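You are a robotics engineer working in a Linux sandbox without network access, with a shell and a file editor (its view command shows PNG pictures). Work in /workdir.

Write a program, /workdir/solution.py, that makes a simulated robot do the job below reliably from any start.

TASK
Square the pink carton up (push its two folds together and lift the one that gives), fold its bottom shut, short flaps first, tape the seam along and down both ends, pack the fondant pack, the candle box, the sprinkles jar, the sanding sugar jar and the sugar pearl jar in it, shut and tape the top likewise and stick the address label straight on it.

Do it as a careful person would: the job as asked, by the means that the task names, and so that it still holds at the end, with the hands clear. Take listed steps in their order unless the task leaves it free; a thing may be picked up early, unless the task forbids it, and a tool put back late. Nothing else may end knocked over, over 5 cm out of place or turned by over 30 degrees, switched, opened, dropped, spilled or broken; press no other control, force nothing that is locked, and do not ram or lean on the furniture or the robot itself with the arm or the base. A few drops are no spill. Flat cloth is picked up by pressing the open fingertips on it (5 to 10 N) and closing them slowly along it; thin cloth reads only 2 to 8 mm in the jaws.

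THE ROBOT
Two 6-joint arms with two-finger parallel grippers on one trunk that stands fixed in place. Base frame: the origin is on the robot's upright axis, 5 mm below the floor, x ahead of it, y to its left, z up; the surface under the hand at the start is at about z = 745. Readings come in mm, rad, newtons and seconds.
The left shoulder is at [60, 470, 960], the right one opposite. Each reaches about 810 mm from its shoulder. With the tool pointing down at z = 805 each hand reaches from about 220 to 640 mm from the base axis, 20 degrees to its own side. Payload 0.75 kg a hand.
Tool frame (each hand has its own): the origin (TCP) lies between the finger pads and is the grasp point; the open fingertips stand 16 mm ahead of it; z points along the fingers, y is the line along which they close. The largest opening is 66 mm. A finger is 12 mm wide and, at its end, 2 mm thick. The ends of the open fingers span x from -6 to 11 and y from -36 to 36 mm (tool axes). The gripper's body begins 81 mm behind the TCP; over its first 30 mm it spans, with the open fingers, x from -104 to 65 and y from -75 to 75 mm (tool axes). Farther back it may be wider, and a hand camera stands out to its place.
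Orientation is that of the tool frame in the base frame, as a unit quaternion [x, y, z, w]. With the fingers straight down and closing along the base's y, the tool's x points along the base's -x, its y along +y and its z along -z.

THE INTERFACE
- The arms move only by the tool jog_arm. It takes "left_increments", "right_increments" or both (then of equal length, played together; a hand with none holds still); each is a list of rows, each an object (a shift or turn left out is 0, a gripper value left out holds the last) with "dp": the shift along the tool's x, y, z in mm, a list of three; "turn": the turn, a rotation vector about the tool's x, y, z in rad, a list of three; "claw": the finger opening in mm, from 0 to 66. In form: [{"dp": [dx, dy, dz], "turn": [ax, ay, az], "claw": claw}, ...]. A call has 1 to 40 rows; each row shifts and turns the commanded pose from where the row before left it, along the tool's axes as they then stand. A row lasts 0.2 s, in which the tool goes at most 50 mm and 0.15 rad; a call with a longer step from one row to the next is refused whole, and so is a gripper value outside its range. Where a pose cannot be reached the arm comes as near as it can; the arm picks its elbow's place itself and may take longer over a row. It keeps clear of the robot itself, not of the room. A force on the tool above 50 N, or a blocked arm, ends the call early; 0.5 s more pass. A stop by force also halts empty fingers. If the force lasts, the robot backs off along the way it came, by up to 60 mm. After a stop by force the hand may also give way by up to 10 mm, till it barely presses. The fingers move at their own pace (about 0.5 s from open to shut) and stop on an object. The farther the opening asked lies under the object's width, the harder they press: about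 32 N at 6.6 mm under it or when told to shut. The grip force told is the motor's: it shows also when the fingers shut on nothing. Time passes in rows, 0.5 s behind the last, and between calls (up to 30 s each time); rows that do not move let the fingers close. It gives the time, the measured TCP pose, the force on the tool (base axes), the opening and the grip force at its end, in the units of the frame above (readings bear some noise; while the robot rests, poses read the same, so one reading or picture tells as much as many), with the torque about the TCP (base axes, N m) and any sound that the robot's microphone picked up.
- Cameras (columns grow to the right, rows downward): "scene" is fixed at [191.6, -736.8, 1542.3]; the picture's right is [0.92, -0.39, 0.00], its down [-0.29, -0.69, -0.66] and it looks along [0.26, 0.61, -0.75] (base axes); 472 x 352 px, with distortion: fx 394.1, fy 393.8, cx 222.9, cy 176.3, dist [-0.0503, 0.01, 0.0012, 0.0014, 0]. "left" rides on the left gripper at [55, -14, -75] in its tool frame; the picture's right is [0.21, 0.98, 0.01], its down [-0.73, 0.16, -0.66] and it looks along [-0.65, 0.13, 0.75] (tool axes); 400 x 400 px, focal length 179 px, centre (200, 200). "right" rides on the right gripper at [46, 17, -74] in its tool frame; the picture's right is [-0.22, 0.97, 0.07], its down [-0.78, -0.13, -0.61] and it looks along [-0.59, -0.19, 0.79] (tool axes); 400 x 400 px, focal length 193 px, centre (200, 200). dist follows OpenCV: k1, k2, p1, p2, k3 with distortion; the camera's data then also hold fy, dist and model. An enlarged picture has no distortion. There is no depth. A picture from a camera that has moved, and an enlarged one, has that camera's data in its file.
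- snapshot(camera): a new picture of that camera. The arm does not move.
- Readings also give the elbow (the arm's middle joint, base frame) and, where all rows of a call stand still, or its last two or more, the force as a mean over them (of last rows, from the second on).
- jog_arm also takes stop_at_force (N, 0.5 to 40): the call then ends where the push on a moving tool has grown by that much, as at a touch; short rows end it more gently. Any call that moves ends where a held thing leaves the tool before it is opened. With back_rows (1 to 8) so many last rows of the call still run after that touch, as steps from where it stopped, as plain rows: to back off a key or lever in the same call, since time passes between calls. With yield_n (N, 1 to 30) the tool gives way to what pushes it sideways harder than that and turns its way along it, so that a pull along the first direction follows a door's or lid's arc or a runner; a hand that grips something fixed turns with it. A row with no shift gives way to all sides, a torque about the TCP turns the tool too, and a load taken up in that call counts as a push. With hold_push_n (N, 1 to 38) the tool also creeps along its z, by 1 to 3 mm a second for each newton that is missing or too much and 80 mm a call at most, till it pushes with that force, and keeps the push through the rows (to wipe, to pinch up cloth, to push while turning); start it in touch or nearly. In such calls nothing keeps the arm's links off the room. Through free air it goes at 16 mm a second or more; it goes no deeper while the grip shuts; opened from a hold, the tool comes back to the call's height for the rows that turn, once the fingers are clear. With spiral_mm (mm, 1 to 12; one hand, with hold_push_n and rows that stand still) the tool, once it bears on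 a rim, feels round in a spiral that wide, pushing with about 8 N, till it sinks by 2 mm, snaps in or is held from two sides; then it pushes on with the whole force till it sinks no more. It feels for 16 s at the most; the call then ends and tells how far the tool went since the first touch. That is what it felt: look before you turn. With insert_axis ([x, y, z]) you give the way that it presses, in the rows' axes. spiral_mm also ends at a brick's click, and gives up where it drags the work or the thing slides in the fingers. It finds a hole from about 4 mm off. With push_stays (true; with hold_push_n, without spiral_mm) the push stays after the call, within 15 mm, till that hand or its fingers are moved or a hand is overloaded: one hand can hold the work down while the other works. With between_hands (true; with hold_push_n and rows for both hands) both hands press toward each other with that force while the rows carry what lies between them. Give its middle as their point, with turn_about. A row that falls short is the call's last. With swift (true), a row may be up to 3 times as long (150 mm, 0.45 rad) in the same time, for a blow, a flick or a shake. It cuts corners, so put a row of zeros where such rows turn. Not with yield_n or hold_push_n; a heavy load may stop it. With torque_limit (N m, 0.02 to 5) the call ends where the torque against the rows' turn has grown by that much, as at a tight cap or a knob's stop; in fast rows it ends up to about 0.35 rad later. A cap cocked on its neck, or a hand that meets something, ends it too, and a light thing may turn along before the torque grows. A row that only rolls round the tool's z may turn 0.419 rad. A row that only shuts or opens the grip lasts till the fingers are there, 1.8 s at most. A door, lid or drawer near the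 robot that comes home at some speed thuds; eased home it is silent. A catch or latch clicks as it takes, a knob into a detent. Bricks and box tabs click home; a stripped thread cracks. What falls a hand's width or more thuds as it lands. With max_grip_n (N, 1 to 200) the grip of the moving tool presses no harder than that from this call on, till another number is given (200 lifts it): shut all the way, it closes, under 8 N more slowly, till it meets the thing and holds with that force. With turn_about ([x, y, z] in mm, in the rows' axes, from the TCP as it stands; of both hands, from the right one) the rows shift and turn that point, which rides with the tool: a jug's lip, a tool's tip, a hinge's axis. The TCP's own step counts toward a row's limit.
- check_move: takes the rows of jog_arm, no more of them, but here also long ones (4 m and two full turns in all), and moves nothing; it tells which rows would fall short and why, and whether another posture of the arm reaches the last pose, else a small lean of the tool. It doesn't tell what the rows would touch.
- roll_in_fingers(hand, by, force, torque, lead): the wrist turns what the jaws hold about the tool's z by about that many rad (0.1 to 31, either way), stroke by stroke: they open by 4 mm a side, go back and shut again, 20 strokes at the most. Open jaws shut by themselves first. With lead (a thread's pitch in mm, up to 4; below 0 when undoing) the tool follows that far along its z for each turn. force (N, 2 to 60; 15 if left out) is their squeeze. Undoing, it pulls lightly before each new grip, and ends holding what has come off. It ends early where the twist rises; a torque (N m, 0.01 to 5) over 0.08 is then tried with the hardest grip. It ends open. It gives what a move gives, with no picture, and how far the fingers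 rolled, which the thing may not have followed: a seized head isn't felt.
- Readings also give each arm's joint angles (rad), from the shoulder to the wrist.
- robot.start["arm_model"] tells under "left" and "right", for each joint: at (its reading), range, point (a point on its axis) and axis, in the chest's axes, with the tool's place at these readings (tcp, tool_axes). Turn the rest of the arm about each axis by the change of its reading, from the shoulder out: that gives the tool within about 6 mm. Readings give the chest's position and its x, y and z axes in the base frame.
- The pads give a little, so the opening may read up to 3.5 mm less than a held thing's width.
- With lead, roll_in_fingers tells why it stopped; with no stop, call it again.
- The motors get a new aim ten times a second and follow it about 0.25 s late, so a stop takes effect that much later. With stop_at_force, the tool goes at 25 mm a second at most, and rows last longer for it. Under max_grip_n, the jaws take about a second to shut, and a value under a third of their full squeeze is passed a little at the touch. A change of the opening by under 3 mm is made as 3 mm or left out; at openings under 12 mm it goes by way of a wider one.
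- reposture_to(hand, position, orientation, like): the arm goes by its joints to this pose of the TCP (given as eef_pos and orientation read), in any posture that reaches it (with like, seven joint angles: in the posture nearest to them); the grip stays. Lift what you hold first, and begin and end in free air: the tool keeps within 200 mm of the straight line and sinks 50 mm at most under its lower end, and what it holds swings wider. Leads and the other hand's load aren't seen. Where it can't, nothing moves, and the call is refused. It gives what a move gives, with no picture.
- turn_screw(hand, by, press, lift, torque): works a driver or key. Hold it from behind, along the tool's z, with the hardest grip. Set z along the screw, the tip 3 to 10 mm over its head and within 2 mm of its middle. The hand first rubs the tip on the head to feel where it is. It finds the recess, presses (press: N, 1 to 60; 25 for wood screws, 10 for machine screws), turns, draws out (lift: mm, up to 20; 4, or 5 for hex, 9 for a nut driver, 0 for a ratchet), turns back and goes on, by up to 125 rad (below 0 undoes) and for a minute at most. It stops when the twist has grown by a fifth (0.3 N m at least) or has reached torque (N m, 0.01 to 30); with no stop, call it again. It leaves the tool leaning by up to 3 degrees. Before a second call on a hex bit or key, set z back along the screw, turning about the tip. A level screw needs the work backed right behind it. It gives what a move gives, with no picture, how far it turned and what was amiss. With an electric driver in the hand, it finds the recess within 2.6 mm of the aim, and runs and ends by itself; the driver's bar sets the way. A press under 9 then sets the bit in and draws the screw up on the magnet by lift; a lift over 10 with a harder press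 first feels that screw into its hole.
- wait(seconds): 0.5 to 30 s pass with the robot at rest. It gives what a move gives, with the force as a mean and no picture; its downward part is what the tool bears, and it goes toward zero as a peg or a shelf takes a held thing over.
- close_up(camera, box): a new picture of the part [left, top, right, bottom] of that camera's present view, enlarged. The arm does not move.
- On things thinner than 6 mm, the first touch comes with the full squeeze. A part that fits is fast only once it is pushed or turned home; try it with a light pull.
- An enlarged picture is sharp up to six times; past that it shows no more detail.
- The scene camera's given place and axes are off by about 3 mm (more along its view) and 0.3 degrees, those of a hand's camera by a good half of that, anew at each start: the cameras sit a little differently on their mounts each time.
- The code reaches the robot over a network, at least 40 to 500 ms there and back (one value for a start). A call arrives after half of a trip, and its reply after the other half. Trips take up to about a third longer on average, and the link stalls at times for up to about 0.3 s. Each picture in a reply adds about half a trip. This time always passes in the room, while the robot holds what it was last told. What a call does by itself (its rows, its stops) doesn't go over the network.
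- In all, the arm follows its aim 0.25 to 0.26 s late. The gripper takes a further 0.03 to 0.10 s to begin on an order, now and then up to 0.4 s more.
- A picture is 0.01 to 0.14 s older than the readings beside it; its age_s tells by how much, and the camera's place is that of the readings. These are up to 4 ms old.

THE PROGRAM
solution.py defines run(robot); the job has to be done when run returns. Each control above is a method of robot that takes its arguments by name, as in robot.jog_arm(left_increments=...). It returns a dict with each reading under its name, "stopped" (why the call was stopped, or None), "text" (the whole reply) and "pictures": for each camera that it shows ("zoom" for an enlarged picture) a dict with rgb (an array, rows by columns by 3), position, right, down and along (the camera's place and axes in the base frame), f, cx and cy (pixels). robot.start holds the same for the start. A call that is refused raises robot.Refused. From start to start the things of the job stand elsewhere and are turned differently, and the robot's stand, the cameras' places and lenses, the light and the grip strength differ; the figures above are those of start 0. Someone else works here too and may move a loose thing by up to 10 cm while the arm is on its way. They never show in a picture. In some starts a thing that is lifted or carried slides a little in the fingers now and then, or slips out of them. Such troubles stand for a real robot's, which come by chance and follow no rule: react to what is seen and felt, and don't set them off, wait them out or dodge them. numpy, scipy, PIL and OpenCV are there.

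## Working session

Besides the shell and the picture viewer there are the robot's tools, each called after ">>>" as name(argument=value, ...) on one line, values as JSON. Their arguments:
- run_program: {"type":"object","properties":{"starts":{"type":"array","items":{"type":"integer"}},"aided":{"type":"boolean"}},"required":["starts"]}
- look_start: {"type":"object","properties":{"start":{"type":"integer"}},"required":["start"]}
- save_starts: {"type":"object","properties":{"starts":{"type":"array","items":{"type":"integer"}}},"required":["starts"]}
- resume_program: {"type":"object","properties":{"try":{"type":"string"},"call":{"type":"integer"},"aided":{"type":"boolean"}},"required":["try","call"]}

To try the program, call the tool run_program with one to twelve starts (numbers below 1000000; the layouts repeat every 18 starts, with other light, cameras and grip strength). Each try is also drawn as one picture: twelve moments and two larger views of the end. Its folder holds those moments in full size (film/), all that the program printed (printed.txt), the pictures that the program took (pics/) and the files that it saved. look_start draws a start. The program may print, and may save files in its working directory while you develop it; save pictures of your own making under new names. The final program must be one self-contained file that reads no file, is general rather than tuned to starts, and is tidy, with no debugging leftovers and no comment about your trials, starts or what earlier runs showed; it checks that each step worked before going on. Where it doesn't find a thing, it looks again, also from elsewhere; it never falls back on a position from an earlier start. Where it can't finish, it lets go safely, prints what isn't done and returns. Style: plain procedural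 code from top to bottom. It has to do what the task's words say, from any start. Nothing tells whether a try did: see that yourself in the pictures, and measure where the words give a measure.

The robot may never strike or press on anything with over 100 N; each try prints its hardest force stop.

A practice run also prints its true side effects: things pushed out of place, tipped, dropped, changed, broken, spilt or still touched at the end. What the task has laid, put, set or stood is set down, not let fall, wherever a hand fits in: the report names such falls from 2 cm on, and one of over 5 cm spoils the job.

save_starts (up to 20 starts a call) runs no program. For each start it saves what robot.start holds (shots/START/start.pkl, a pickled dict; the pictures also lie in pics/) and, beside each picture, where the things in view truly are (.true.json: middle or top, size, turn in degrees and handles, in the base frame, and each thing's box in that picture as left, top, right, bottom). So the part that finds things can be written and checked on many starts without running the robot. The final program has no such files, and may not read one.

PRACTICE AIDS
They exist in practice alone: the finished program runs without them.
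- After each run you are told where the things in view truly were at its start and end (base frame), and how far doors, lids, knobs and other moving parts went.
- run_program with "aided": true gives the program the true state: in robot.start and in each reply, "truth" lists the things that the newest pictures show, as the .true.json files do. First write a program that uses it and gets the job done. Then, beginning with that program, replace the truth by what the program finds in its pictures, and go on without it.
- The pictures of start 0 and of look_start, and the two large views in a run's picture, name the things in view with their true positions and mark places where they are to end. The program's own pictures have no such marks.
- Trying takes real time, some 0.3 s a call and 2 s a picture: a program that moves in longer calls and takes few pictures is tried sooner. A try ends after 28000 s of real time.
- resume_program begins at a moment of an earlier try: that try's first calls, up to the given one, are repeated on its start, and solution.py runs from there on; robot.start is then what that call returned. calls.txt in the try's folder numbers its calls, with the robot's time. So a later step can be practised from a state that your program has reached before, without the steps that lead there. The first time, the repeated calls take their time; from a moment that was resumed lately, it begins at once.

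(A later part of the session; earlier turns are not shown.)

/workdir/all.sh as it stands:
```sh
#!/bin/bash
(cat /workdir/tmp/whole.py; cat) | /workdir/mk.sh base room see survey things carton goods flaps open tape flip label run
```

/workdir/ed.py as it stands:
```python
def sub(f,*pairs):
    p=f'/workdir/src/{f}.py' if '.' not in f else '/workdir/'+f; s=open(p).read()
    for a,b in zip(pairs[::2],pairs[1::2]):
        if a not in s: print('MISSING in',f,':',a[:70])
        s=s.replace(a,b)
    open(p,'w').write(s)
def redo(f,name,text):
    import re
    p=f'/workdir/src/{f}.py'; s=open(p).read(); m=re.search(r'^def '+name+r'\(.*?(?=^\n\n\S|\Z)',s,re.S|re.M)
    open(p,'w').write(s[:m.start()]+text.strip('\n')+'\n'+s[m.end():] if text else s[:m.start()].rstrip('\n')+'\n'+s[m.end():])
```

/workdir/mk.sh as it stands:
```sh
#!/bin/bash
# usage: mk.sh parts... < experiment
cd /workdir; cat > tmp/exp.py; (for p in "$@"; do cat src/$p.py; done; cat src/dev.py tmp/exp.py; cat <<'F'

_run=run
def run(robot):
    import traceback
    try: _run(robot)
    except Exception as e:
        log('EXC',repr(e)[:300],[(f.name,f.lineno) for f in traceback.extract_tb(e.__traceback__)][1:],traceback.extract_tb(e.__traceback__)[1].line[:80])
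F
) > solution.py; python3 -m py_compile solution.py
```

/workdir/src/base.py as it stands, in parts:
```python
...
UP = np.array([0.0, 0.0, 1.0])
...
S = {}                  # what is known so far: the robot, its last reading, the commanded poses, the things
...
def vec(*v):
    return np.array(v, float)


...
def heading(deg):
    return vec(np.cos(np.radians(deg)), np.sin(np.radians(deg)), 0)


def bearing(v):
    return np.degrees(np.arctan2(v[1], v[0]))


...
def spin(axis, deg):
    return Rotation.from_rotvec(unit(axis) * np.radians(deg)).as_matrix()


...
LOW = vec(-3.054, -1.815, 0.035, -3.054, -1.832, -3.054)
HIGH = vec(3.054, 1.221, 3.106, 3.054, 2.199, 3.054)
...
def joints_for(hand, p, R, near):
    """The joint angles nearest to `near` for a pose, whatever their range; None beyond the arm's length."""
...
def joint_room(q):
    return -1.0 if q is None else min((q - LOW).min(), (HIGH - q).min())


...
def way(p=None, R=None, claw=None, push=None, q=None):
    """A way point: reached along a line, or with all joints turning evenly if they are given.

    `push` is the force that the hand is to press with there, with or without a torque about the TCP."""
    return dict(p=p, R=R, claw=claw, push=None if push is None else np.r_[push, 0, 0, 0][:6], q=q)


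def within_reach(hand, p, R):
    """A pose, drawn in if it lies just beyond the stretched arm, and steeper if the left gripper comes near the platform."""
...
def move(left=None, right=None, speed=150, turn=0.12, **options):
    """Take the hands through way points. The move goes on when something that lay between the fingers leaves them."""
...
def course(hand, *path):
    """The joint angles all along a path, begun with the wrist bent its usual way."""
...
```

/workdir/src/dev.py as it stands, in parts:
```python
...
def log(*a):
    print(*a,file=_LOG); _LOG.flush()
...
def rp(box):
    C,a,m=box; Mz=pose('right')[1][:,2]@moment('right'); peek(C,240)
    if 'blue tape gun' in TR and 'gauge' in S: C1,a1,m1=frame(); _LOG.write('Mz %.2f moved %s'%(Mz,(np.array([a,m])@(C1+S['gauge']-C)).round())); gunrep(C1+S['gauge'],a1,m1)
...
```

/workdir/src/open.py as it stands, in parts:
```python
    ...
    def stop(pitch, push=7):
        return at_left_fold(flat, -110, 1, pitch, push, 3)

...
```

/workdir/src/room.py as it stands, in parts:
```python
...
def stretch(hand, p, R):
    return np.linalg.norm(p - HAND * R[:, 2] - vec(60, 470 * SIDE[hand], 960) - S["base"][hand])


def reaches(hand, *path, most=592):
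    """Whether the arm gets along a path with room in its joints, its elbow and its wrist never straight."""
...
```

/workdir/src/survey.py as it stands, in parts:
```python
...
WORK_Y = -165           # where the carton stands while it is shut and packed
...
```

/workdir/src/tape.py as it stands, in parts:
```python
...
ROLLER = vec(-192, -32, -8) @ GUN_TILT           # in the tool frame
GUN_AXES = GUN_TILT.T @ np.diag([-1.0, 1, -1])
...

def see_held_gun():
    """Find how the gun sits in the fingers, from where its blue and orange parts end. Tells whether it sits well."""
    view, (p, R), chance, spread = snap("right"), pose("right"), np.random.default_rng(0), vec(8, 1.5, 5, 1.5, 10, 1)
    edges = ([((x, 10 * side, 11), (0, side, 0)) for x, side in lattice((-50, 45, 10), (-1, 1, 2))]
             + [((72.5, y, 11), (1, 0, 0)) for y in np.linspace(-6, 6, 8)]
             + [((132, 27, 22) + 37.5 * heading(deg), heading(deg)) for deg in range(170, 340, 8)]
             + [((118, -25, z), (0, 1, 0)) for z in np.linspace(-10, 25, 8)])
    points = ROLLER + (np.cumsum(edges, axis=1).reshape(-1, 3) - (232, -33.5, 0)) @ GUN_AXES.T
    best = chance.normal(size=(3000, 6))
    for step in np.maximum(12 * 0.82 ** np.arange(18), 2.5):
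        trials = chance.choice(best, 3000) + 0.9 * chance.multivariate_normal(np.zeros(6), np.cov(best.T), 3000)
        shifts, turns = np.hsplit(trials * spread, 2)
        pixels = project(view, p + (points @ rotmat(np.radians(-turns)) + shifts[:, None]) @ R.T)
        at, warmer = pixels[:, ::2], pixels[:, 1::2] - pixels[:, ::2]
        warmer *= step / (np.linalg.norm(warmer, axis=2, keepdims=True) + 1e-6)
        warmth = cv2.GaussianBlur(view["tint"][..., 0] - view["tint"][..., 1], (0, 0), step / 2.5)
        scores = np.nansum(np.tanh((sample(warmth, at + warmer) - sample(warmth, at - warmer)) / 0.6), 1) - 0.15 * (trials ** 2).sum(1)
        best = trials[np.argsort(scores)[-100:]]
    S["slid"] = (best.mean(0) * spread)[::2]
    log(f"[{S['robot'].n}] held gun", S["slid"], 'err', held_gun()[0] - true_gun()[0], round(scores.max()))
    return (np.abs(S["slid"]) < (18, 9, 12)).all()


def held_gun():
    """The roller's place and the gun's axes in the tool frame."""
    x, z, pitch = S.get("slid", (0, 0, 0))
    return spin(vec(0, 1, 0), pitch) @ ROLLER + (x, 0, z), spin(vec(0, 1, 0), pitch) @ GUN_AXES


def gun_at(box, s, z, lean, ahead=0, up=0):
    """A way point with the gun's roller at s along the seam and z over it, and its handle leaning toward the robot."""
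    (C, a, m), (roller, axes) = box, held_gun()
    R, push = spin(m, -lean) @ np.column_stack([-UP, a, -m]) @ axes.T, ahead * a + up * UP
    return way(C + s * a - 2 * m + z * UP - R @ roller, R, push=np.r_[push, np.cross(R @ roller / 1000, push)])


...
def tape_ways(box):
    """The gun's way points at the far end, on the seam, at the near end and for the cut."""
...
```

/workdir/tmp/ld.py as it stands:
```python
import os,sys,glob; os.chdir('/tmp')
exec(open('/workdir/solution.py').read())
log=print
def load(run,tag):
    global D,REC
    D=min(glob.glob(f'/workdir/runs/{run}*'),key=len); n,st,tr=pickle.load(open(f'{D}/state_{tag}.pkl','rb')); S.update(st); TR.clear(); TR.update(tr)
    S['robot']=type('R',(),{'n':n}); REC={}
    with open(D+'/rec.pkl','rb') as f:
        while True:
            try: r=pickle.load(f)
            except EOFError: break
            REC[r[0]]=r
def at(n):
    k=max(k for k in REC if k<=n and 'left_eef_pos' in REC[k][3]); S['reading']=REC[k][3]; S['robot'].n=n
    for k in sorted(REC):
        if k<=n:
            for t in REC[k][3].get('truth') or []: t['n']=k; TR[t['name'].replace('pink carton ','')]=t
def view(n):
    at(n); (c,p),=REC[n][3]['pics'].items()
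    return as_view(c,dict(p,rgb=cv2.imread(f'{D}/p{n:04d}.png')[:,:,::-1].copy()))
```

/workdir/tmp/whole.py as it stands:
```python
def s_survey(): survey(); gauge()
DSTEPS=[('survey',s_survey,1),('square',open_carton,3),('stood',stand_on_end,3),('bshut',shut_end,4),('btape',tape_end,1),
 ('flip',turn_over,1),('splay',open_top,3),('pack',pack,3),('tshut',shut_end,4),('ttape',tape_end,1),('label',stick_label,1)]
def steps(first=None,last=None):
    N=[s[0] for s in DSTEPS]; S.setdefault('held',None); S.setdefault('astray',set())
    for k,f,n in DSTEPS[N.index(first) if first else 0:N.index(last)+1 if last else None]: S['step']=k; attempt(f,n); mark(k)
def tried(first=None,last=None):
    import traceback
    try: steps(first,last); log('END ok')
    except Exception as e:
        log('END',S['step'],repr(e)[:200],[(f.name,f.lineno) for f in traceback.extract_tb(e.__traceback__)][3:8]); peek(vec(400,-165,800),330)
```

```bash
cd /workdir && cat > tmp/t11.py <<'EOF'
exec(open('/workdir/tmp/ld.py').read())
import glob,pickle
W={}
for f in sorted(glob.glob('runs/14[0-6]_start*/state_flip.pkl')):
    st=pickle.load(open(f,'rb'))[1]; W[int(f.split('start')[1].split('/')[0])%18]=(round(st['work'][0]),round(st['yaw']))
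print(sorted(W.items()))
load('146_start64','tshut')
for x in (345,352,365,385,415):
  for H in (103,177):
    yaw=np.interp(x,(345,385),(-9,-15)); box=(vec(x,WORK_Y,S['table']+H),heading(yaw),heading(yaw+90)); s=f'{x} {H} '
    for pitch in (0,6,9,12,15,18):
        S['slid']=vec(-2,2,pitch); ws=sum(tape_ways(box),[]); ws[13:13]=[gun_at(box,-125,z,57) for z in (-13,-40)]
        q=course('right',ws[0])[0]; Q=[]
        for w in ws:
            q1=joints_for('right',*within_reach('right',w['p'],w['R']),q); q=q if q1 is None else q1; Q.append(q)
        Q=np.array(Q); r=np.minimum(Q-LOW,HIGH-Q); i,j=np.unravel_index(r.argmin(),r.shape)
        s+=' | p%d room %.2f w%d j%d str %d'%(pitch,r.min(),i,j,max(stretch('right',w['p'],w['R']) for w in ws))
    print(s)
EOF
python3 -W ignore tmp/t11.py
```

```text
[]
345 103  | p0 room 0.19 w18 j3 str 452 | p6 room 0.06 w12 j3 str 452 | p9 room -0.04 w12 j3 str 452 | p12 room -0.15 w12 j3 str 453 | p15 room -0.25 w12 j3 str 455 | p18 room -0.36 w12 j3 str 457
345 177  | p0 room 0.20 w18 j3 str 455 | p6 room 0.07 w12 j3 str 458 | p9 room -0.04 w12 j3 str 460 | p12 room -0.16 w12 j3 str 463 | p15 room -0.29 w12 j3 str 468 | p18 room -0.42 w12 j3 str 472
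352 103  | p0 room 0.19 w18 j3 str 455 | p6 room 0.06 w12 j3 str 454 | p9 room -0.04 w12 j3 str 455 | p12 room -0.14 w12 j3 str 456 | p15 room -0.24 w12 j3 str 457 | p18 room -0.34 w12 j3 str 459
352 177  | p0 room 0.20 w18 j3 str 457 | p6 room 0.08 w12 j3 str 460 | p9 room -0.03 w12 j3 str 462 | p12 room -0.15 w12 j3 str 466 | p15 room -0.27 w12 j3 str 470 | p18 room -0.41 w12 j3 str 474
365 103  | p0 room 0.18 w18 j3 str 459 | p6 room 0.07 w12 j3 str 459 | p9 room -0.02 w12 j3 str 459 | p12 room -0.12 w12 j3 str 460 | p15 room -0.22 w12 j3 str 461 | p18 room -0.32 w12 j3 str 463
365 177  | p0 room 0.20 w18 j3 str 462 | p6 room 0.09 w12 j3 str 464 | p9 room -0.02 w12 j3 str 466 | p12 room -0.13 w12 j3 str 470 | p15 room -0.25 w12 j3 str 474 | p18 room -0.38 w12 j3 str 478
385 103  | p0 room 0.17 w18 j3 str 466 | p6 room 0.08 w12 j3 str 465 | p9 room -0.01 w12 j3 str 466 | p12 room -0.11 w12 j3 str 467 | p15 room -0.20 w12 j3 str 468 | p18 room -0.30 w12 j3 str 470
385 177  | p0 room 0.19 w18 j3 str 468 | p6 room 0.09 w12 j3 str 471 | p9 room -0.00 w12 j3 str 473 | p12 room -0.11 w12 j3 str 476 | p15 room -0.23 w12 j3 str 480 | p18 room -0.35 w12 j3 str 485
415 103  | p0 room 0.30 w18 j3 str 496 | p6 room 0.22 w18 j3 str 495 | p9 room 0.14 w12 j3 str 495 | p12 room 0.05 w12 j3 str 496 | p15 room -0.04 w12 j3 str 497 | p18 room -0.14 w12 j3 str 499
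415 177  | p0 room 0.32 w18 j3 str 498 | p6 room 0.26 w12 j3 str 500 | p9 room 0.17 w12 j3 str 502 | p12 room 0.07 w12 j3 str 504 | p15 room -0.03 w12 j3 str 508 | p18 room -0.15 w12 j3 str 512
```

```bash
cd /workdir && cat > tmp/t11.py <<'EOF'
exec(open('/workdir/tmp/ld.py').read())
load('146_start64','tshut')
for K,P0 in ((1,4),(-1,4),(-1.5,4),(1.5,4)):
 def gun_at(box, s, z, lean, ahead=0, up=0):
    (C, a, m), (roller, axes) = box, held_gun()
    R, push = spin(a,K*max(S['slid'][2]-P0,0)*lean/57) @ spin(m, -lean) @ np.column_stack([-UP, a, -m]) @ axes.T, ahead * a + up * UP
    return way(C + s * a - 2 * m + z * UP - R @ roller, R, push=np.r_[push, np.cross(R @ roller / 1000, push)])
 for x in (345,415):
  for H in (103,):
    yaw=np.interp(x,(345,385),(-9,-15)); box=(vec(x,WORK_Y,S['table']+H),heading(yaw),heading(yaw+90)); s=f'{K} {x} {H} '
    for pitch in (0,6,9,12,15,18):
        S['slid']=vec(-2,2,pitch); ws=sum(tape_ways(box),[]); ws[13:13]=[gun_at(box,-125,z,57) for z in (-13,-40)]
        q=course('right',ws[0])[0]; Q=[]
        for w in ws:
            q1=joints_for('right',*within_reach('right',w['p'],w['R']),q); q=q if q1 is None else q1; Q.append(q)
        Q=np.array(Q); r=np.minimum(Q-LOW,HIGH-Q); i,j=np.unravel_index(r.argmin(),r.shape)
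        s+=' | p%d %.2f w%d j%d q5 %.2f'%(pitch,r.min(),i,j,Q[12,4])
    print(s)
EOF
python3 -W ignore tmp/t11.py
```

```text
1 345 103  | p0 0.19 w18 j3 q5 1.71 | p6 0.06 w12 j3 q5 1.69 | p9 -0.05 w12 j3 q5 1.77 | p12 -0.16 w12 j3 q5 1.85 | p15 -0.29 w12 j3 q5 1.93 | p18 -0.42 w12 j3 q5 2.00
1 415 103  | p0 0.30 w18 j3 q5 1.60 | p6 0.22 w18 j3 q5 1.58 | p9 0.14 w12 j3 q5 1.65 | p12 0.05 w12 j3 q5 1.72 | p15 -0.04 w12 j3 q5 1.80 | p18 -0.15 w12 j3 q5 1.87
-1 345 103  | p0 0.19 w18 j3 q5 1.71 | p6 0.06 w12 j3 q5 1.52 | p9 -0.03 w12 j3 q5 1.34 | p12 -0.13 w12 j3 q5 1.15 | p15 -0.24 w12 j3 q5 0.98 | p18 -0.36 w12 j3 q5 0.82
-1 415 103  | p0 0.30 w18 j3 q5 1.60 | p6 0.22 w18 j3 q5 1.44 | p9 0.15 w12 j3 q5 1.27 | p12 0.06 w12 j3 q5 1.10 | p15 -0.03 w12 j3 q5 0.93 | p18 -0.13 w12 j3 q5 0.77
-1.5 345 103  | p0 0.19 w18 j3 q5 1.71 | p6 0.06 w12 j3 q5 1.48 | p9 -0.03 w12 j3 q5 1.23 | p12 -0.12 w12 j3 q5 1.00 | p15 -0.24 w12 j3 q5 0.78 | p18 -0.39 w12 j3 q5 0.59
-1.5 415 103  | p0 0.30 w18 j3 q5 1.60 | p6 0.22 w18 j3 q5 1.40 | p9 0.15 w12 j3 q5 1.18 | p12 0.08 w12 j3 q5 0.96 | p15 -0.01 w12 j3 q5 0.75 | p18 -0.14 w12 j3 q5 0.55
1.5 345 103  | p0 0.19 w18 j3 q5 1.71 | p6 0.06 w12 j3 q5 1.74 | p9 -0.05 w12 j3 q5 1.88 | p12 -0.17 w12 j3 q5 2.03 | p15 -0.32 w12 j3 q5 2.17 | p18 -0.50 w12 j3 q5 2.29
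1.5 415 103  | p0 0.30 w18 j3 q5 1.60 | p6 0.22 w18 j3 q5 1.62 | p9 0.14 w12 j3 q5 1.75 | p12 0.06 w12 j3 q5 1.88 | p15 -0.04 w12 j3 q5 2.02 | p18 -0.15 w12 j3 q5 2.16
```

```bash
cd /workdir && sed -i 's/for K,P0 in .*/for K,P0 in ((0.8,0),(1,0)):/; s/spin(a,K\*max(S\[.slid.\]\[2\]-P0,0)/spin(UP,K*max(S["slid"][2]-np.interp(C[0],(385,415),(6,11)),0)/; s/for x in (345,415)/for x in (345,385,400,415)/' tmp/t11.py && python3 -W ignore tmp/t11.py; grep -h "MARK ttape" -B12 runs/14[246]_start*/log.txt | grep "carton \[" | cut -c1-60 | awk '{print $4,$6}' | tr '\n' ';'
```

```text
0.8 345 103  | p0 0.19 w18 j3 q5 1.71 | p6 0.06 w12 j3 q5 1.61 | p9 0.05 w12 j3 q5 1.56 | p12 0.04 w12 j3 q5 1.52 | p15 0.04 w12 j3 q5 1.46 | p18 0.04 w12 j3 q5 1.41
0.8 385 103  | p0 0.17 w18 j3 q5 1.62 | p6 0.08 w12 j3 q5 1.52 | p9 0.07 w12 j3 q5 1.48 | p12 0.07 w12 j3 q5 1.44 | p15 0.06 w12 j3 q5 1.40 | p18 0.06 w18 j3 q5 1.35
0.8 400 103  | p0 0.24 w18 j3 q5 1.61 | p6 0.15 w18 j3 q5 1.52 | p9 0.08 w12 j3 q5 1.47 | p12 0.07 w12 j3 q5 1.43 | p15 0.07 w12 j3 q5 1.38 | p18 0.07 w12 j3 q5 1.33
0.8 415 103  | p0 0.30 w18 j3 q5 1.60 | p6 0.22 w18 j3 q5 1.51 | p9 0.14 w12 j3 q5 1.46 | p12 0.08 w12 j3 q5 1.41 | p15 0.08 w12 j3 q5 1.36 | p18 0.08 w12 j3 q5 1.32
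1 345 103  | p0 0.19 w18 j3 q5 1.71 | p6 0.06 w12 j3 q5 1.61 | p9 0.07 w12 j3 q5 1.57 | p12 0.09 w18 j3 q5 1.52 | p15 0.10 w18 j3 q5 1.47 | p18 0.12 w18 j3 q5 1.42
1 385 103  | p0 0.17 w18 j3 q5 1.62 | p6 0.08 w12 j3 q5 1.52 | p9 0.08 w18 j3 q5 1.49 | p12 0.09 w18 j3 q5 1.45 | p15 0.10 w18 j3 q5 1.41 | p18 0.12 w18 j3 q5 1.36
1 400 103  | p0 0.24 w18 j3 q5 1.61 | p6 0.15 w18 j3 q5 1.52 | p9 0.08 w12 j3 q5 1.47 | p12 0.10 w12 j3 q5 1.43 | p15 0.12 w12 j3 q5 1.39 | p18 0.15 w18 j3 q5 1.34
1 415 103  | p0 0.30 w18 j3 q5 1.60 | p6 0.22 w18 j3 q5 1.51 | p9 0.14 w12 j3 q5 1.46 | p12 0.09 w12 j3 q5 1.41 | p15 0.11 w12 j3 q5 1.37 | p18 0.13 w12 j3 q5 1.33
424. -17.;422. -13.;432. -24.;413. -15.;428. -13.;417. -14.;426. -20.;419. -18.;420. -17.;419. -15.;421. -17.;428. -16.;427. -15.;413. -15.;437. -15.;351. -8.;427. -15.;425. -11.;
```

```bash
cd /workdir && cat > tmp/e.py <<'EOF'
from ed import *
redo('tape','gun_at','''def gun_at(box, s, z, lean, ahead=0, up=0):
    """A way point with the gun's roller at s along the seam and z over it, and its handle leaning toward the robot.

    At the near end the gun is skewed if the forearm would else be rolled to its stop."""
    (C, a, m), (roller, axes) = box, held_gun()
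    place, push = C + s * a - 2 * m + z * UP, ahead * a + up * UP
    for skew in range(12):
        R = spin(UP, skew) @ spin(m, -lean) @ np.column_stack([-UP, a, -m]) @ axes.T
        q = joints_for("right", place - R @ roller, R, vec(0, 0, 1.5, SGN * 2.5, 1.5, Q6))
        if s > 0 or q is None or abs(q[3]) < 2.99:
            break
    return way(place - R @ roller, R, push=np.r_[push, np.cross(R @ roller / 1000, push)])
''')
sub('tape','''    see_held_gun()
    top, near = tape_ways(box)[1:3]
    move(right=top, speed=40); rp(box)
''','''    see_held_gun()
    for _ in range(3):      # the gun may slide in the fingers as it is set on the seam
        pitch = S["slid"][2]
        move(right=tape_ways(box)[1][:3], speed=40); rp(box)
        see_held_gun()
        if abs(S["slid"][2] - pitch) < 2.5:
            break
    top, near = tape_ways(box)[1:3]
    move(right=top[3:], speed=40); rp(box)
''')
EOF
PYTHONPATH=. python3 tmp/e.py; cat > tmp/t11.py <<'EOF'
exec(open('/workdir/tmp/ld.py').read())
load('146_start64','tshut'); SGN,Q6=1,0
S['slid']=vec(0,0,0); box=(vec(415,WORK_Y,S['table']+103),heading(-15),heading(75))
for w in (gun_at(box,125,-20,-7),): print(course('right',w)[0])
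C,a,m=box; R=spin(m,-57)@np.column_stack([-UP, a, -m])@GUN_AXES.T
print(course('right',gun_at(box,125,-20,-7),gun_at(box,10,14,0),way(C-125*a-R@ROLLER,R))[-1])
EOF
python3 -W ignore tmp/t11.py; cat tmp/ld.py | head -20
```

```text
[0.2 0.8 1.5 2.1 1.5 0.9]
[ 1.1  0.3  2.6  2.6  1.5 -0.9]
import os,sys,glob; os.chdir('/tmp')
exec(open('/workdir/solution.py').read())
log=print
def load(run,tag):
    global D,REC
    D=min(glob.glob(f'/workdir/runs/{run}*'),key=len); n,st,tr=pickle.load(open(f'{D}/state_{tag}.pkl','rb')); S.update(st); TR.clear(); TR.update(tr)
    S['robot']=type('R',(),{'n':n}); REC={}
    with open(D+'/rec.pkl','rb') as f:
        while True:
            try: r=pickle.load(f)
            except EOFError: break
            REC[r[0]]=r
def at(n):
    k=max(k for k in REC if k<=n and 'left_eef_pos' in REC[k][3]); S['reading']=REC[k][3]; S['robot'].n=n
    for k in sorted(REC):
        if k<=n:
            for t in REC[k][3].get('truth') or []: t['n']=k; TR[t['name'].replace('pink carton ','')]=t
def view(n):
    at(n); (c,p),=REC[n][3]['pics'].items()
    return as_view(c,dict(p,rgb=cv2.imread(f'{D}/p{n:04d}.png')[:,:,::-1].copy()))
```

```bash
cd /workdir && sed -i 's/vec(0, 0, 1.5, SGN \* 2.5, 1.5, Q6)/vec(0, 0, 1.5, 2.5, 1.5, 0)/' src/tape.py && echo "def run(robot): dev_from(robot,'146_start64','bshut'); tried('btape','btape')" | ./all.sh && cat > tmp/t11.py <<'EOF'
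exec(open('/workdir/tmp/ld.py').read())
load('146_start64','tshut')
for x,yaw in ((345,-9),(345,-15),(385,-15),(415,-15),(430,-24),(405,-22)):
    box=(vec(x,WORK_Y,S['table']+103),heading(yaw),heading(yaw+90)); s=f'{x} {yaw} '
    for pitch in (0,6,9,12,15,18):
        S['slid']=vec(-2,2,pitch); ws=sum(tape_ways(box),[]); ws[13:13]=[gun_at(box,-125,z,57) for z in (-13,-40)]
        try: r=joint_room(course('right',*ws))
        except Failed: r=-9
        s+=' | p%d %.2f sk %.0f %s'%(pitch,r,bearing(-(ws[13]['R']@held_gun()[1])[:,2])-90-yaw,reaches('right',*sum(tape_ways(box),[]),most=604))
    print(s)
EOF
python3 -W ignore tmp/t11.py
```

```text
345 -9  | p0 0.19 sk 0 True | p6 0.07 sk 0 False | p9 0.07 sk 1 False | p12 0.07 sk 4 False | p15 0.07 sk 6 False | p18 0.09 sk 9 True
345 -15  | p0 0.08 sk 0 False | p6 0.07 sk 5 False | p9 0.07 sk 7 False | p12 0.06 sk 10 False | p15 -9.00 sk 11 False | p18 -9.00 sk 11 False
385 -15  | p0 0.17 sk 0 True | p6 0.08 sk 0 False | p9 0.07 sk 1 False | p12 0.07 sk 4 False | p15 0.07 sk 6 False | p18 0.07 sk 8 False
415 -15  | p0 0.30 sk 0 True | p6 0.22 sk 0 True | p9 0.14 sk 0 True | p12 0.08 sk 0 False | p15 0.07 sk 2 False | p18 0.06 sk 4 False
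430 -24  | p0 0.07 sk 0 False | p6 0.07 sk 1 False | p9 0.06 sk 4 False | p12 0.07 sk 6 False | p15 0.07 sk 9 False | p18 0.02 sk 11 False
405 -22  | p0 0.07 sk 0 False | p6 0.06 sk 2 False | p9 0.08 sk 5 False | p12 0.07 sk 8 False | p15 0.06 sk 10 False | p18 -9.00 sk 11 False
```

```bash
cd /workdir && sed -i 's/abs(q\[3\]) < 2.99/abs(q[3]) < 2.965/; s/for skew in range(12):/for skew in range(15):/' src/tape.py && echo "def run(robot): dev_from(robot,'146_start64','bshut'); tried('btape','btape')" | ./all.sh && python3 -W ignore tmp/t11.py | head -3
```

```text
345 -9  | p0 0.19 sk 0 True | p6 0.10 sk 0 True | p9 0.09 sk 2 True | p12 0.09 sk 4 True | p15 0.10 sk 7 True | p18 0.09 sk 9 True
345 -15  | p0 0.11 sk 0 True | p6 0.09 sk 5 True | p9 0.09 sk 8 True | p12 0.09 sk 10 True | p15 0.08 sk 13 False | p18 -9.00 sk 14 False
385 -15  | p0 0.17 sk 0 True | p6 0.11 sk 0 True | p9 0.09 sk 2 True | p12 0.10 sk 4 True | p15 0.09 sk 7 True | p18 0.09 sk 9 True
```

>>> resume_program(try="146_start64", call=206, aided=true)

```text
start 64: the program ran to its end; ended at 492 s after 102 calls; force stops 0; side effects: none; picture: runs/147_start64/film.png
truly, at the start (base frame, mm): pink carton middle [330.0, -201.0, 743.0], turned -78.0 degrees; fondant pack middle [322.0, 197.0, 757.0], turned 49.0 degrees; pink carton inside top [287.0, -211.0, 819.0], turned -78.0 degrees; candle box middle [306.0, 61.0, 753.0], turned -154.0 degrees; sprinkles jar middle [407.0, -33.0, 778.0], turned 5.0 degrees; sanding sugar jar middle [307.0, -49.0, 778.0], turned -102.0 degrees; sugar pearl jar middle [388.0, 42.0, 778.0], turned 39.0 degrees; address label middle [443.0, 153.0, 816.0], turned -95.0 degrees; pink carton left wall middle [323.0, -167.0, 749.0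], turned to 2.0 degrees (shut 90.0, open 0.0); pink carton left bottom flap middle [240.0, -185.0, 749.0], turned to 0.0 degrees (shut 90.0, open 0.0); pink carton left top flap middle [406.0, -149.0, 749.0], turned to 0.0 degrees (shut 90.0, open 0.0); pink carton front bottom flap middle [244.0, -220.0, 743.0], turned to 0.0 degrees (shut 90.0, open 0.0); label feeder middle [469.0, 150.0, 778.0], turned -95.0 degrees; pink carton front top flap middle [417.0, -182.0, 743.0], turned to 0.0 degrees (shut 90.0, open 0.0); pink carton back wall middle [362.0, -347.0, 752.0], turned to 178.0 degrees (shut 90.0, open 0.0); pink carton back bottom flap middle [276.0, -366.0, 752.0], turned to 0.0 degrees (shut 90.0, open 0.0)
truly, at the end (base frame, mm): pink carton middle [377.0, -243.0, 867.0], turned -13.0 degrees; fondant pack middle [322.0, 197.0, 757.0], turned 49.0 degrees; pink carton inside top [393.0, -168.0, 912.0], turned -13.0 degrees; candle box middle [306.0, 61.0, 753.0], turned -154.0 degrees; sprinkles jar middle [369.0, 291.0, 778.0], turned 34.0 degrees; sanding sugar jar middle [480.0, 280.0, 763.0], turned 150.0 degrees; sugar pearl jar middle [277.0, 272.0, 778.0], turned 87.0 degrees; address label middle [443.0, 153.0, 816.0], turned -95.0 degrees; pink carton front bottom flap middle [385.0, -206.0, 918.0], turned to 90.3 degrees (shut 90.0, open 0.0); pink carton left bottom flap middle [319.0, -150.0, 914.0], turned to 90.0 degrees (shut 90.0, open 0.0); pink carton back wall middle [404.0, -92.0, 867.0], turned to 87.6 degrees (shut 90.0, open 0.0); pink carton back bottom flap middle [395.0, -129.0, 918.0], turned to 90.3 degrees (shut 90.0, open 0.0); label feeder middle [469.0, 150.0, 778.0], turned -95.0 degrees; pink carton left wall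 middle [281.0, -143.0, 867.0], turned to 92.4 degrees (shut 90.0, open 0.0); pink carton right bottom flap middle [462.0, -185.0, 914.0], turned to 90.0 degrees (shut 90.0, open 0.0); pink carton front top flap middle [377.0, -242.0, 779.0], turned to 1.3 degrees (shut 90.0, open 0.0)
truly, parts that move: pink carton left wall turns from 90 (shut) to 0 (open) degrees: 2 at the start, 2 to 135 on the way, 92.4 at the end; pink carton left bottom flap turns from 90 (shut) to 0 (open) degrees: 0 at the start, -0.6 to 104.8 on the way, 90 at the end; pink carton left top flap turns from 90 (shut) to 0 (open) degrees: 0 at the start, 0 to 0 on the way, -0 at the end; pink carton front bottom flap turns from 90 (shut) to 0 (open) degrees: 0 at the start, -1.4 to 90.3 on the way, 90.3 at the end; pink carton front top flap turns from 90 (shut) to 0 (open) degrees: 0 at the start, 0 to 4.9 on the way, 1.3 at the end; pink carton back wall turns from 90 (shut) to 0 (open) degrees: 178 at the start, 45 to 178 on the way, 87.6 at the end; pink carton back bottom flap turns from 90 (shut) to 0 (open) degrees: 0 at the start, -0.8 to 90.3 on the way, 90.3 at the end; pink carton right bottom flap turns from 90 (shut) to 0 (open) degrees: -0 at the start, -0 to 154.4 on the way, 90 at the end
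```

```bash
cd /workdir && grep -v TRUE runs/147_start64/log.txt | grep -A40 "MARK pre" | grep -B3 -A22 "held gun" | cut -c1-170; grep "^tape\|END" runs/147_start64/log.txt; awk '/MARK survey/,/MARK square/' runs/146_start64/log.txt | grep -i "blue\|thud\|sand" | cut -c1-200 | head
```

```text
  [257] heard: rip
Mz -1.04 moved [ 1. -1.]   roller [125.9  -0.   -7.8] in hand [-8. 33. 11.] [  0.3 -17.2  -8.3] lean -8.8 skew 1.6 cant 0.3
Mz -0.11 moved [ 1. -1.]   roller [147.4  23.3  21.1] in hand [-14.  17.  33.] [ -4.9 -11.7  -4.7] lean -1.1 skew -5.9 cant -4.8
[264] held gun [-1.1  3.9  7.8] err [  4.2 -16.6  -2.6] 30
  [265] heard: rip
Mz 0.48 moved [ 1. -1.]   roller [95.8 13.8 18. ] in hand [-14.   2.  41.] [-2.8 -9.2  0.1] lean 0.1 skew -3.4 cant -4.1
[267] held gun [-1.1  3.  11.2] err [ 1.8 -1.5 -1.9] 34
  [268] heard: rip
Mz 0.62 moved [ 0. -1.]   roller [92.8  4.  16.6] in hand [-14.   0.  42.] [-2.3 -8.9  0.5] lean -0.4 skew -2.8 cant -0.8
[270] held gun [-0.9  3.1 10.9] err [ 2.3 -0.  -3.6] 34
  [271] heard: rip, rip
Mz 0.38 moved [ 0. -0.]   roller [39.8  5.4 16.7] in hand [-13.   0.  43.] [-5.9 -9.1  0.4] lean -0.7 skew -6.6 cant -0.7
Mz 0.44 moved [ 0. -0.]   roller [39.6  1.7 16.6] in hand [-13.   2.  39.] [-2.  -9.5  0.2] lean -0.4 skew -2.7 cant -0.2
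MARK anchor call 276 t 430.8 04:07:47
  [277] heard: rip, rip, rip
Mz 0.43 moved [ 1. -1.]   roller [-133.1   -9.2  -20.6] in hand [-14.   1.  38.] [-1.2 -9.5  0.5] lean 55.5 skew -0.9 cant 0.1
Mz 0.62 moved [ 1. -1.]   roller [-128.7   -2.2  -19.6] in hand [-14.  -2.  39.] [-0.7 -9.3  1.6] lean 54.2 skew -0.1 cant 0.2
  [282] heard: rip
Mz 0.95 moved [ 0. -0.]   roller [-128.2   -2.2  -21.1] in hand [-13.  -5.  40.] [-0.3 -9.   2.6] lean 53.3 skew -0.3 cant 0.3
Mz 1.00 moved [ 1. -1.]   roller [-128.6   -5.4  -34.2] in hand [-13. -11.  42.] [-0.6 -8.3  4.2] lean 52.2 skew -0.4 cant 0.0
Mz 1.08 moved [ 1. -1.]   roller [-128.6   -5.4  -35.2] in hand [-12. -14.  43.] [-0.6 -8.1  5.1] lean 52.2 skew -0.5 cant -0.0
  [288] heard: rip
Mz 1.04 moved [ 1. -1.]   roller [-128.1   -5.3  -43.8] in hand [-12. -14.  43.] [-0.1 -8.   5.1] lean 52.4 skew -0.3 cant 0.1
Mz 1.07 moved [ 1. -1.]   roller [-128.6   -5.4  -52.2] in hand [-11. -15.  43.] [-0.3 -8.   5.4] lean 52.2 skew -0.5 cant -0.0
Mz 1.09 moved [ 1. -1.]   roller [-127.7   -5.7  -52.3] in hand [-12. -15.  43.] [-0.  -8.   5.5] lean 52.6 skew -0.3 cant 0.2
  [294] heard: snap
Mz -0.04 moved [ 1. -1.]   roller [-207.3   -0.4   66.6] in hand [ -9. -14.  45.] [-1.4 -8.   5.2] lean -5.5 skew -0.9 cant -1.1
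MARK cut call 296 t 457.4 04:08:24
tape [1.0, 1.0, 1.0, 1.0]
END ok
[44] seen blue jar [308. -48. -90.] err [43.4 -8.6  0. ] sc 0.75 [0.1 0.1] jar 0.88 0.00
[47] grip blue jar t=78.5 | l p[307 -43 802] e[ 0  4 -7] F[-3  7  0] M[ 0 -1  1] w0.0
[62] seen blue jar [239. -34. -90.] err [1.2 0.2 0. ] sc 0.37 [0.1 0.2] jar 0.75 0.03
[62] seen blue jar [233. -49.  70.] err [ -4.4 -14.7   0. ] sc 0.56 [0.5 0.3] lying jar 0.55 0.03
[67] seen blue jar [237. -47.  84.] err [ -1.  -13.2   0. ] sc 0.63 [0.4 0.2] lying jar 0.76 0.16
[98] seen blue jar [234. -48.  77.] err [ -4.1 -13.6   0. ] sc 0.62 [0.4 0.2] lying jar 0.76 0.15
[101] grip blue jar t=174.7 | l p[237 -36 768] e[ 1 -3 -1] F[-3  8  3] M[ 0  1 -1] w41.6
shift blue jar left 34 [470.9 272.4 794.4]
```

```bash
cd /workdir && echo "def run(robot): dev_begin(robot); tried()" | ./all.sh && cat > ov.sh <<'EOF'
for d in runs/$1_start*; do echo "== $d $(grep MARK $d/log.txt | grep -v "far\|fork\|right\|out\|anchor\|cut" | awk '{printf "%s:%d ",$2,$4-p; p=$4}')"; grep -h "RETRY\|^END\|label at\|thud" $d/log.txt | cut -c1-250; done
EOF
```

```text
(no output)
```

>>> run_program(starts=[72,73,74,75,76,77,79,80,82,85,86,87], aided=true)

```text
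start 72: the program ran to its end; ended at 1159 s after 721 calls; force stops 0; side effects: none; picture: runs/148_start72/film.png
truly, at the start (base frame, mm): fondant pack middle [335.0, 125.0, 762.0], turned 91.0 degrees; pink carton inside top [444.0, -167.0, 823.0], turned -100.0 degrees; candle box middle [331.0, 8.0, 757.0], turned -79.0 degrees; sprinkles jar middle [350.0, 213.0, 781.0], turned 161.0 degrees; sanding sugar jar middle [493.0, 210.0, 781.0], turned -149.0 degrees; sugar pearl jar middle [492.0, -29.0, 781.0], turned 38.0 degrees; address label middle [577.0, 89.0, 820.0], turned -91.0 degrees; pink carton left bottom flap middle [411.0, -125.0, 753.0], turned to 0.0 degrees (shut 90.0, open 0.0); pink carton front bottom flap middle [401.0, -159.0, 747.0], turned to 0.0 degrees (shut 90.0, open 0.0); pink carton back bottom flap middle [374.0, -307.0, 756.0], turned to 0.0 degrees (shut 90.0, open 0.0); label feeder middle [603.0, 88.0, 782.0], turned -91.0 degrees; pink carton left wall middle [494.0, -140.0, 753.0], turned to 2.0 degrees (shut 90.0, open 0.0); pink carton right bottom flap middle [372.0, -342.0, 749.0], turned to -0.0 degrees (shut 90.0, open 0.0); pink carton back wall middle [462.0, -322.0, 756.0], turned to 178.0 degrees (shut 90.0, open 0.0); pink carton right wall middle [456.0, -357.0, 749.0], turned to 2.0 degrees (shut 90.0, open 0.0); pink carton left top flap middle [578.0, -155.0, 753.0], turned to 0.0 degrees (shut 90.0, open 0.0)
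truly, at the end (base frame, mm): pink carton middle [399.0, -246.0, 797.0], turned 160.0 degrees; address label middle [437.0, -164.0, 850.0], turned -109.0 degrees; pink carton front top flap middle [412.0, -210.0, 848.0], turned to 90.2 degrees (shut 90.0, open 0.0); pink carton right top flap middle [356.0, -148.0, 844.0], turned to 90.0 degrees (shut 90.0, open 0.0); pink carton back top flap middle [438.0, -137.0, 848.0], turned to 90.3 degrees (shut 90.0, open 0.0); pink carton right wall middle [320.0, -135.0, 797.0], turned to 90.0 degrees (shut 90.0, open 0.0); pink carton back wall middle [452.0, -101.0, 797.0], turned to 90.0 degrees (shut 90.0, open 0.0); pink carton left top flap middle [494.0, -199.0, 844.0], turned to 90.0 degrees (shut 90.0, open 0.0); label feeder middle [603.0, 88.0, 782.0], turned -92.0 degrees; pink carton left wall middle [530.0, -212.0, 797.0], turned to 90.0 degrees (shut 90.0, open 0.0); blue tape gun middle [489.0, -607.0, 774.0], turned 43.0 degrees
truly, parts that move: pink carton left bottom flap turns from 90 (shut) to 0 (open) degrees: 0 at the start, -0.2 to 104.8 on the way, 89.7 at the end; pink carton front bottom flap turns from 90 (shut) to 0 (open) degrees: 0 at the start, -1.4 to 90.3 on the way, 90 at the end; pink carton back bottom flap turns from 90 (shut) to 0 (open) degrees: 0 at the start, -1.4 to 90.3 on the way, 90 at the end; pink carton left wall turns from 90 (shut) to 0 (open) degrees: 2 at the start, 2 to 135 on the way, 90 at the end; pink carton right bottom flap turns from 90 (shut) to 0 (open) degrees: -0 at the start, -0 to 154.4 on the way, 89.7 at the end; pink carton back wall turns from 90 (shut) to 0 (open) degrees: 178 at the start, 45 to 178 on the way, 90 at the end; pink carton right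 wall turns from 90 (shut) to 0 (open) degrees: 2 at the start, 2 to 135 on the way, 90 at the end; pink carton left top flap turns from 90 (shut) to 0 (open) degrees: 0 at the start, -90.6 to 105.2 on the way, 90 at the end

start 73: the program ran to its end; ended at 2143 s after 1513 calls; force stops 4, the hardest at 69 N; side effects: none; picture: runs/148_start73/film.png
truly, at the start (base frame, mm): fondant pack middle [353.0, 140.0, 750.0], turned -71.0 degrees; pink carton inside top [387.0, -186.0, 812.0], turned -88.0 degrees; candle box middle [511.0, 8.0, 747.0], turned 154.0 degrees; sprinkles jar middle [305.0, -38.0, 768.0], turned 50.0 degrees; sanding sugar jar middle [304.0, 281.0, 768.0], turned -28.0 degrees; sugar pearl jar middle [390.0, 57.0, 768.0], turned 79.0 degrees; address label middle [454.0, 171.0, 809.0], turned -67.0 degrees; label feeder middle [478.0, 181.0, 771.0], turned -67.0 degrees; pink carton left bottom flap middle [345.0, -153.0, 742.0], turned to 0.0 degrees (shut 90.0, open 0.0); pink carton front bottom flap middle [343.0, -188.0, 736.0], turned to 0.0 degrees (shut 90.0, open 0.0); pink carton left wall middle [430.0, -150.0, 742.0], turned to 2.0 degrees (shut 90.0, open 0.0); pink carton back bottom flap middle [348.0, -338.0, 745.0], turned to 0.0 degrees (shut 90.0, open 0.0); pink carton back wall middle [437.0, -335.0, 745.0], turned to 178.0 degrees (shut 90.0, open 0.0); pink carton left top flap middle [515.0, -146.0, 742.0], turned to 0.0 degrees (shut 90.0, open 0.0); pink carton front top flap middle [520.0, -181.0, 736.0], turned to 0.0 degrees (shut 90.0, open 0.0); pink carton back top flap middle [526.0, -331.0, 745.0], turned to 0.0 degrees (shut 90.0, open 0.0)
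truly, at the end (base frame, mm): pink carton middle [401.0, -254.0, 786.0], turned 162.0 degrees; address label middle [433.0, -171.0, 839.0], turned -109.0 degrees; pink carton front top flap middle [413.0, -218.0, 837.0], turned to 90.2 degrees (shut 90.0, open 0.0); pink carton right top flap middle [354.0, -158.0, 833.0], turned to 90.0 degrees (shut 90.0, open 0.0); label feeder middle [524.0, 168.0, 771.0], turned -58.0 degrees; pink carton right wall middle [318.0, -147.0, 786.0], turned to 89.7 degrees (shut 90.0, open 0.0); pink carton back top flap middle [436.0, -144.0, 837.0], turned to 90.3 degrees (shut 90.0, open 0.0); pink carton left top flap middle [494.0, -204.0, 833.0], turned to 90.0 degrees (shut 90.0, open 0.0); pink carton back wall middle [448.0, -108.0, 786.0], turned to 90.3 degrees (shut 90.0, open 0.0); pink carton left wall middle [531.0, -215.0, 786.0], turned to 89.7 degrees (shut 90.0, open 0.0)
truly, parts that move: pink carton left bottom flap turns from 90 (shut) to 0 (open) degrees: 0 at the start, -2.1 to 106.5 on the way, 89.7 at the end; pink carton front bottom flap turns from 90 (shut) to 0 (open) degrees: 0 at the start, -1.5 to 90.3 on the way, 90 at the end; pink carton left wall turns from 90 (shut) to 0 (open) degrees: 2 at the start, 2 to 128.8 on the way, 89.7 at the end; pink carton back bottom flap turns from 90 (shut) to 0 (open) degrees: 0 at the start, -0.2 to 90.3 on the way, 90 at the end; pink carton back wall turns from 90 (shut) to 0 (open) degrees: 178 at the start, 51.2 to 178 on the way, 90.3 at the end; pink carton left top flap turns from 90 (shut) to 0 (open) degrees: 0 at the start, -90.5 to 108.4 on the way, 90 at the end; pink carton front top flap turns from 90 (shut) to 0 (open) degrees: 0 at the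 start, -100.3 to 90.3 on the way, 90.2 at the end; pink carton back top flap turns from 90 (shut) to 0 (open) degrees: 0 at the start, -103.9 to 90.3 on the way, 90.3 at the end

start 74: the program ran to its end; ended at 1172 s after 708 calls; force stops 0; side effects: none; picture: runs/148_start74/film.png
truly, at the start (base frame, mm): pink carton middle [353.0, -135.0, 741.0], turned -96.0 degrees; fondant pack middle [385.0, 251.0, 756.0], turned -107.0 degrees; pink carton inside top [309.0, -130.0, 818.0], turned -96.0 degrees; candle box middle [335.0, 92.0, 752.0], turned -175.0 degrees; sprinkles jar middle [455.0, 344.0, 773.0], turned 17.0 degrees; sanding sugar jar middle [473.0, 227.0, 773.0], turned 97.0 degrees; sugar pearl jar middle [448.0, 120.0, 773.0], turned -7.0 degrees; address label middle [573.0, 160.0, 815.0], turned -107.0 degrees; pink carton left wall middle [357.0, -100.0, 748.0], turned to 2.0 degrees (shut 90.0, open 0.0); pink carton left bottom flap middle [272.0, -91.0, 748.0], turned to 0.0 degrees (shut 90.0, open 0.0); pink carton front bottom flap middle [265.0, -126.0, 741.0], turned to 0.0 degrees (shut 90.0, open 0.0); pink carton left top flap middle [441.0, -108.0, 748.0], turned to 0.0 degrees (shut 90.0, open 0.0); pink carton front top flap middle [442.0, -144.0, 741.0], turned to 0.0 degrees (shut 90.0, open 0.0); pink carton back wall middle [339.0, -284.0, 751.0], turned to 178.0 degrees (shut 90.0, open 0.0); pink carton back bottom flap middle [250.0, -275.0, 751.0], turned to 0.0 degrees (shut 90.0, open 0.0); pink carton back top flap middle [427.0, -293.0, 751.0], turned to 0.0 degrees (shut 90.0, open 0.0)
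truly, at the end (base frame, mm): pink carton middle [395.0, -238.0, 792.0], turned 162.0 degrees; address label middle [428.0, -163.0, 845.0], turned -107.0 degrees; pink carton front top flap middle [407.0, -202.0, 843.0], turned to 90.2 degrees (shut 90.0, open 0.0); pink carton right top flap middle [348.0, -142.0, 839.0], turned to 90.0 degrees (shut 90.0, open 0.0); pink carton back top flap middle [429.0, -128.0, 843.0], turned to 90.3 degrees (shut 90.0, open 0.0); pink carton back wall middle [440.0, -91.0, 792.0], turned to 90.5 degrees (shut 90.0, open 0.0); pink carton right wall middle [311.0, -131.0, 792.0], turned to 89.5 degrees (shut 90.0, open 0.0); pink carton left top flap middle [488.0, -187.0, 839.0], turned to 90.0 degrees (shut 90.0, open 0.0); label feeder middle [598.0, 152.0, 777.0], turned -107.0 degrees; blue tape gun middle [476.0, -523.0, 769.0], turned -41.0 degrees; pink carton left wall middle [525.0, -198.0, 792.0], turned to 89.5 degrees (shut 90.0, open 0.0)
truly, parts that move: pink carton left wall turns from 90 (shut) to 0 (open) degrees: 2 at the start, 2 to 135 on the way, 89.5 at the end; pink carton left bottom flap turns from 90 (shut) to 0 (open) degrees: 0 at the start, -0.6 to 105.5 on the way, 89.7 at the end; pink carton front bottom flap turns from 90 (shut) to 0 (open) degrees: 0 at the start, -1.4 to 90.3 on the way, 90 at the end; pink carton left top flap turns from 90 (shut) to 0 (open) degrees: 0 at the start, -95.8 to 107.9 on the way, 90 at the end; pink carton front top flap turns from 90 (shut) to 0 (open) degrees: 0 at the start, -100.1 to 90.3 on the way, 90.2 at the end; pink carton back wall turns from 90 (shut) to 0 (open) degrees: 178 at the start, 45 to 178 on the way, 90.5 at the end; pink carton back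 bottom flap turns from 90 (shut) to 0 (open) degrees: 0 at the start, -3.3 to 90.3 on the way, 90 at the end; pink carton back top flap turns from 90 (shut) to 0 (open) degrees: 0 at the start, -114.1 to 90.3 on the way, 90.3 at the end

start 75: the program ran to its end; ended at 927 s after 571 calls; force stops 0; side effects: none; picture: runs/148_start75/film.png
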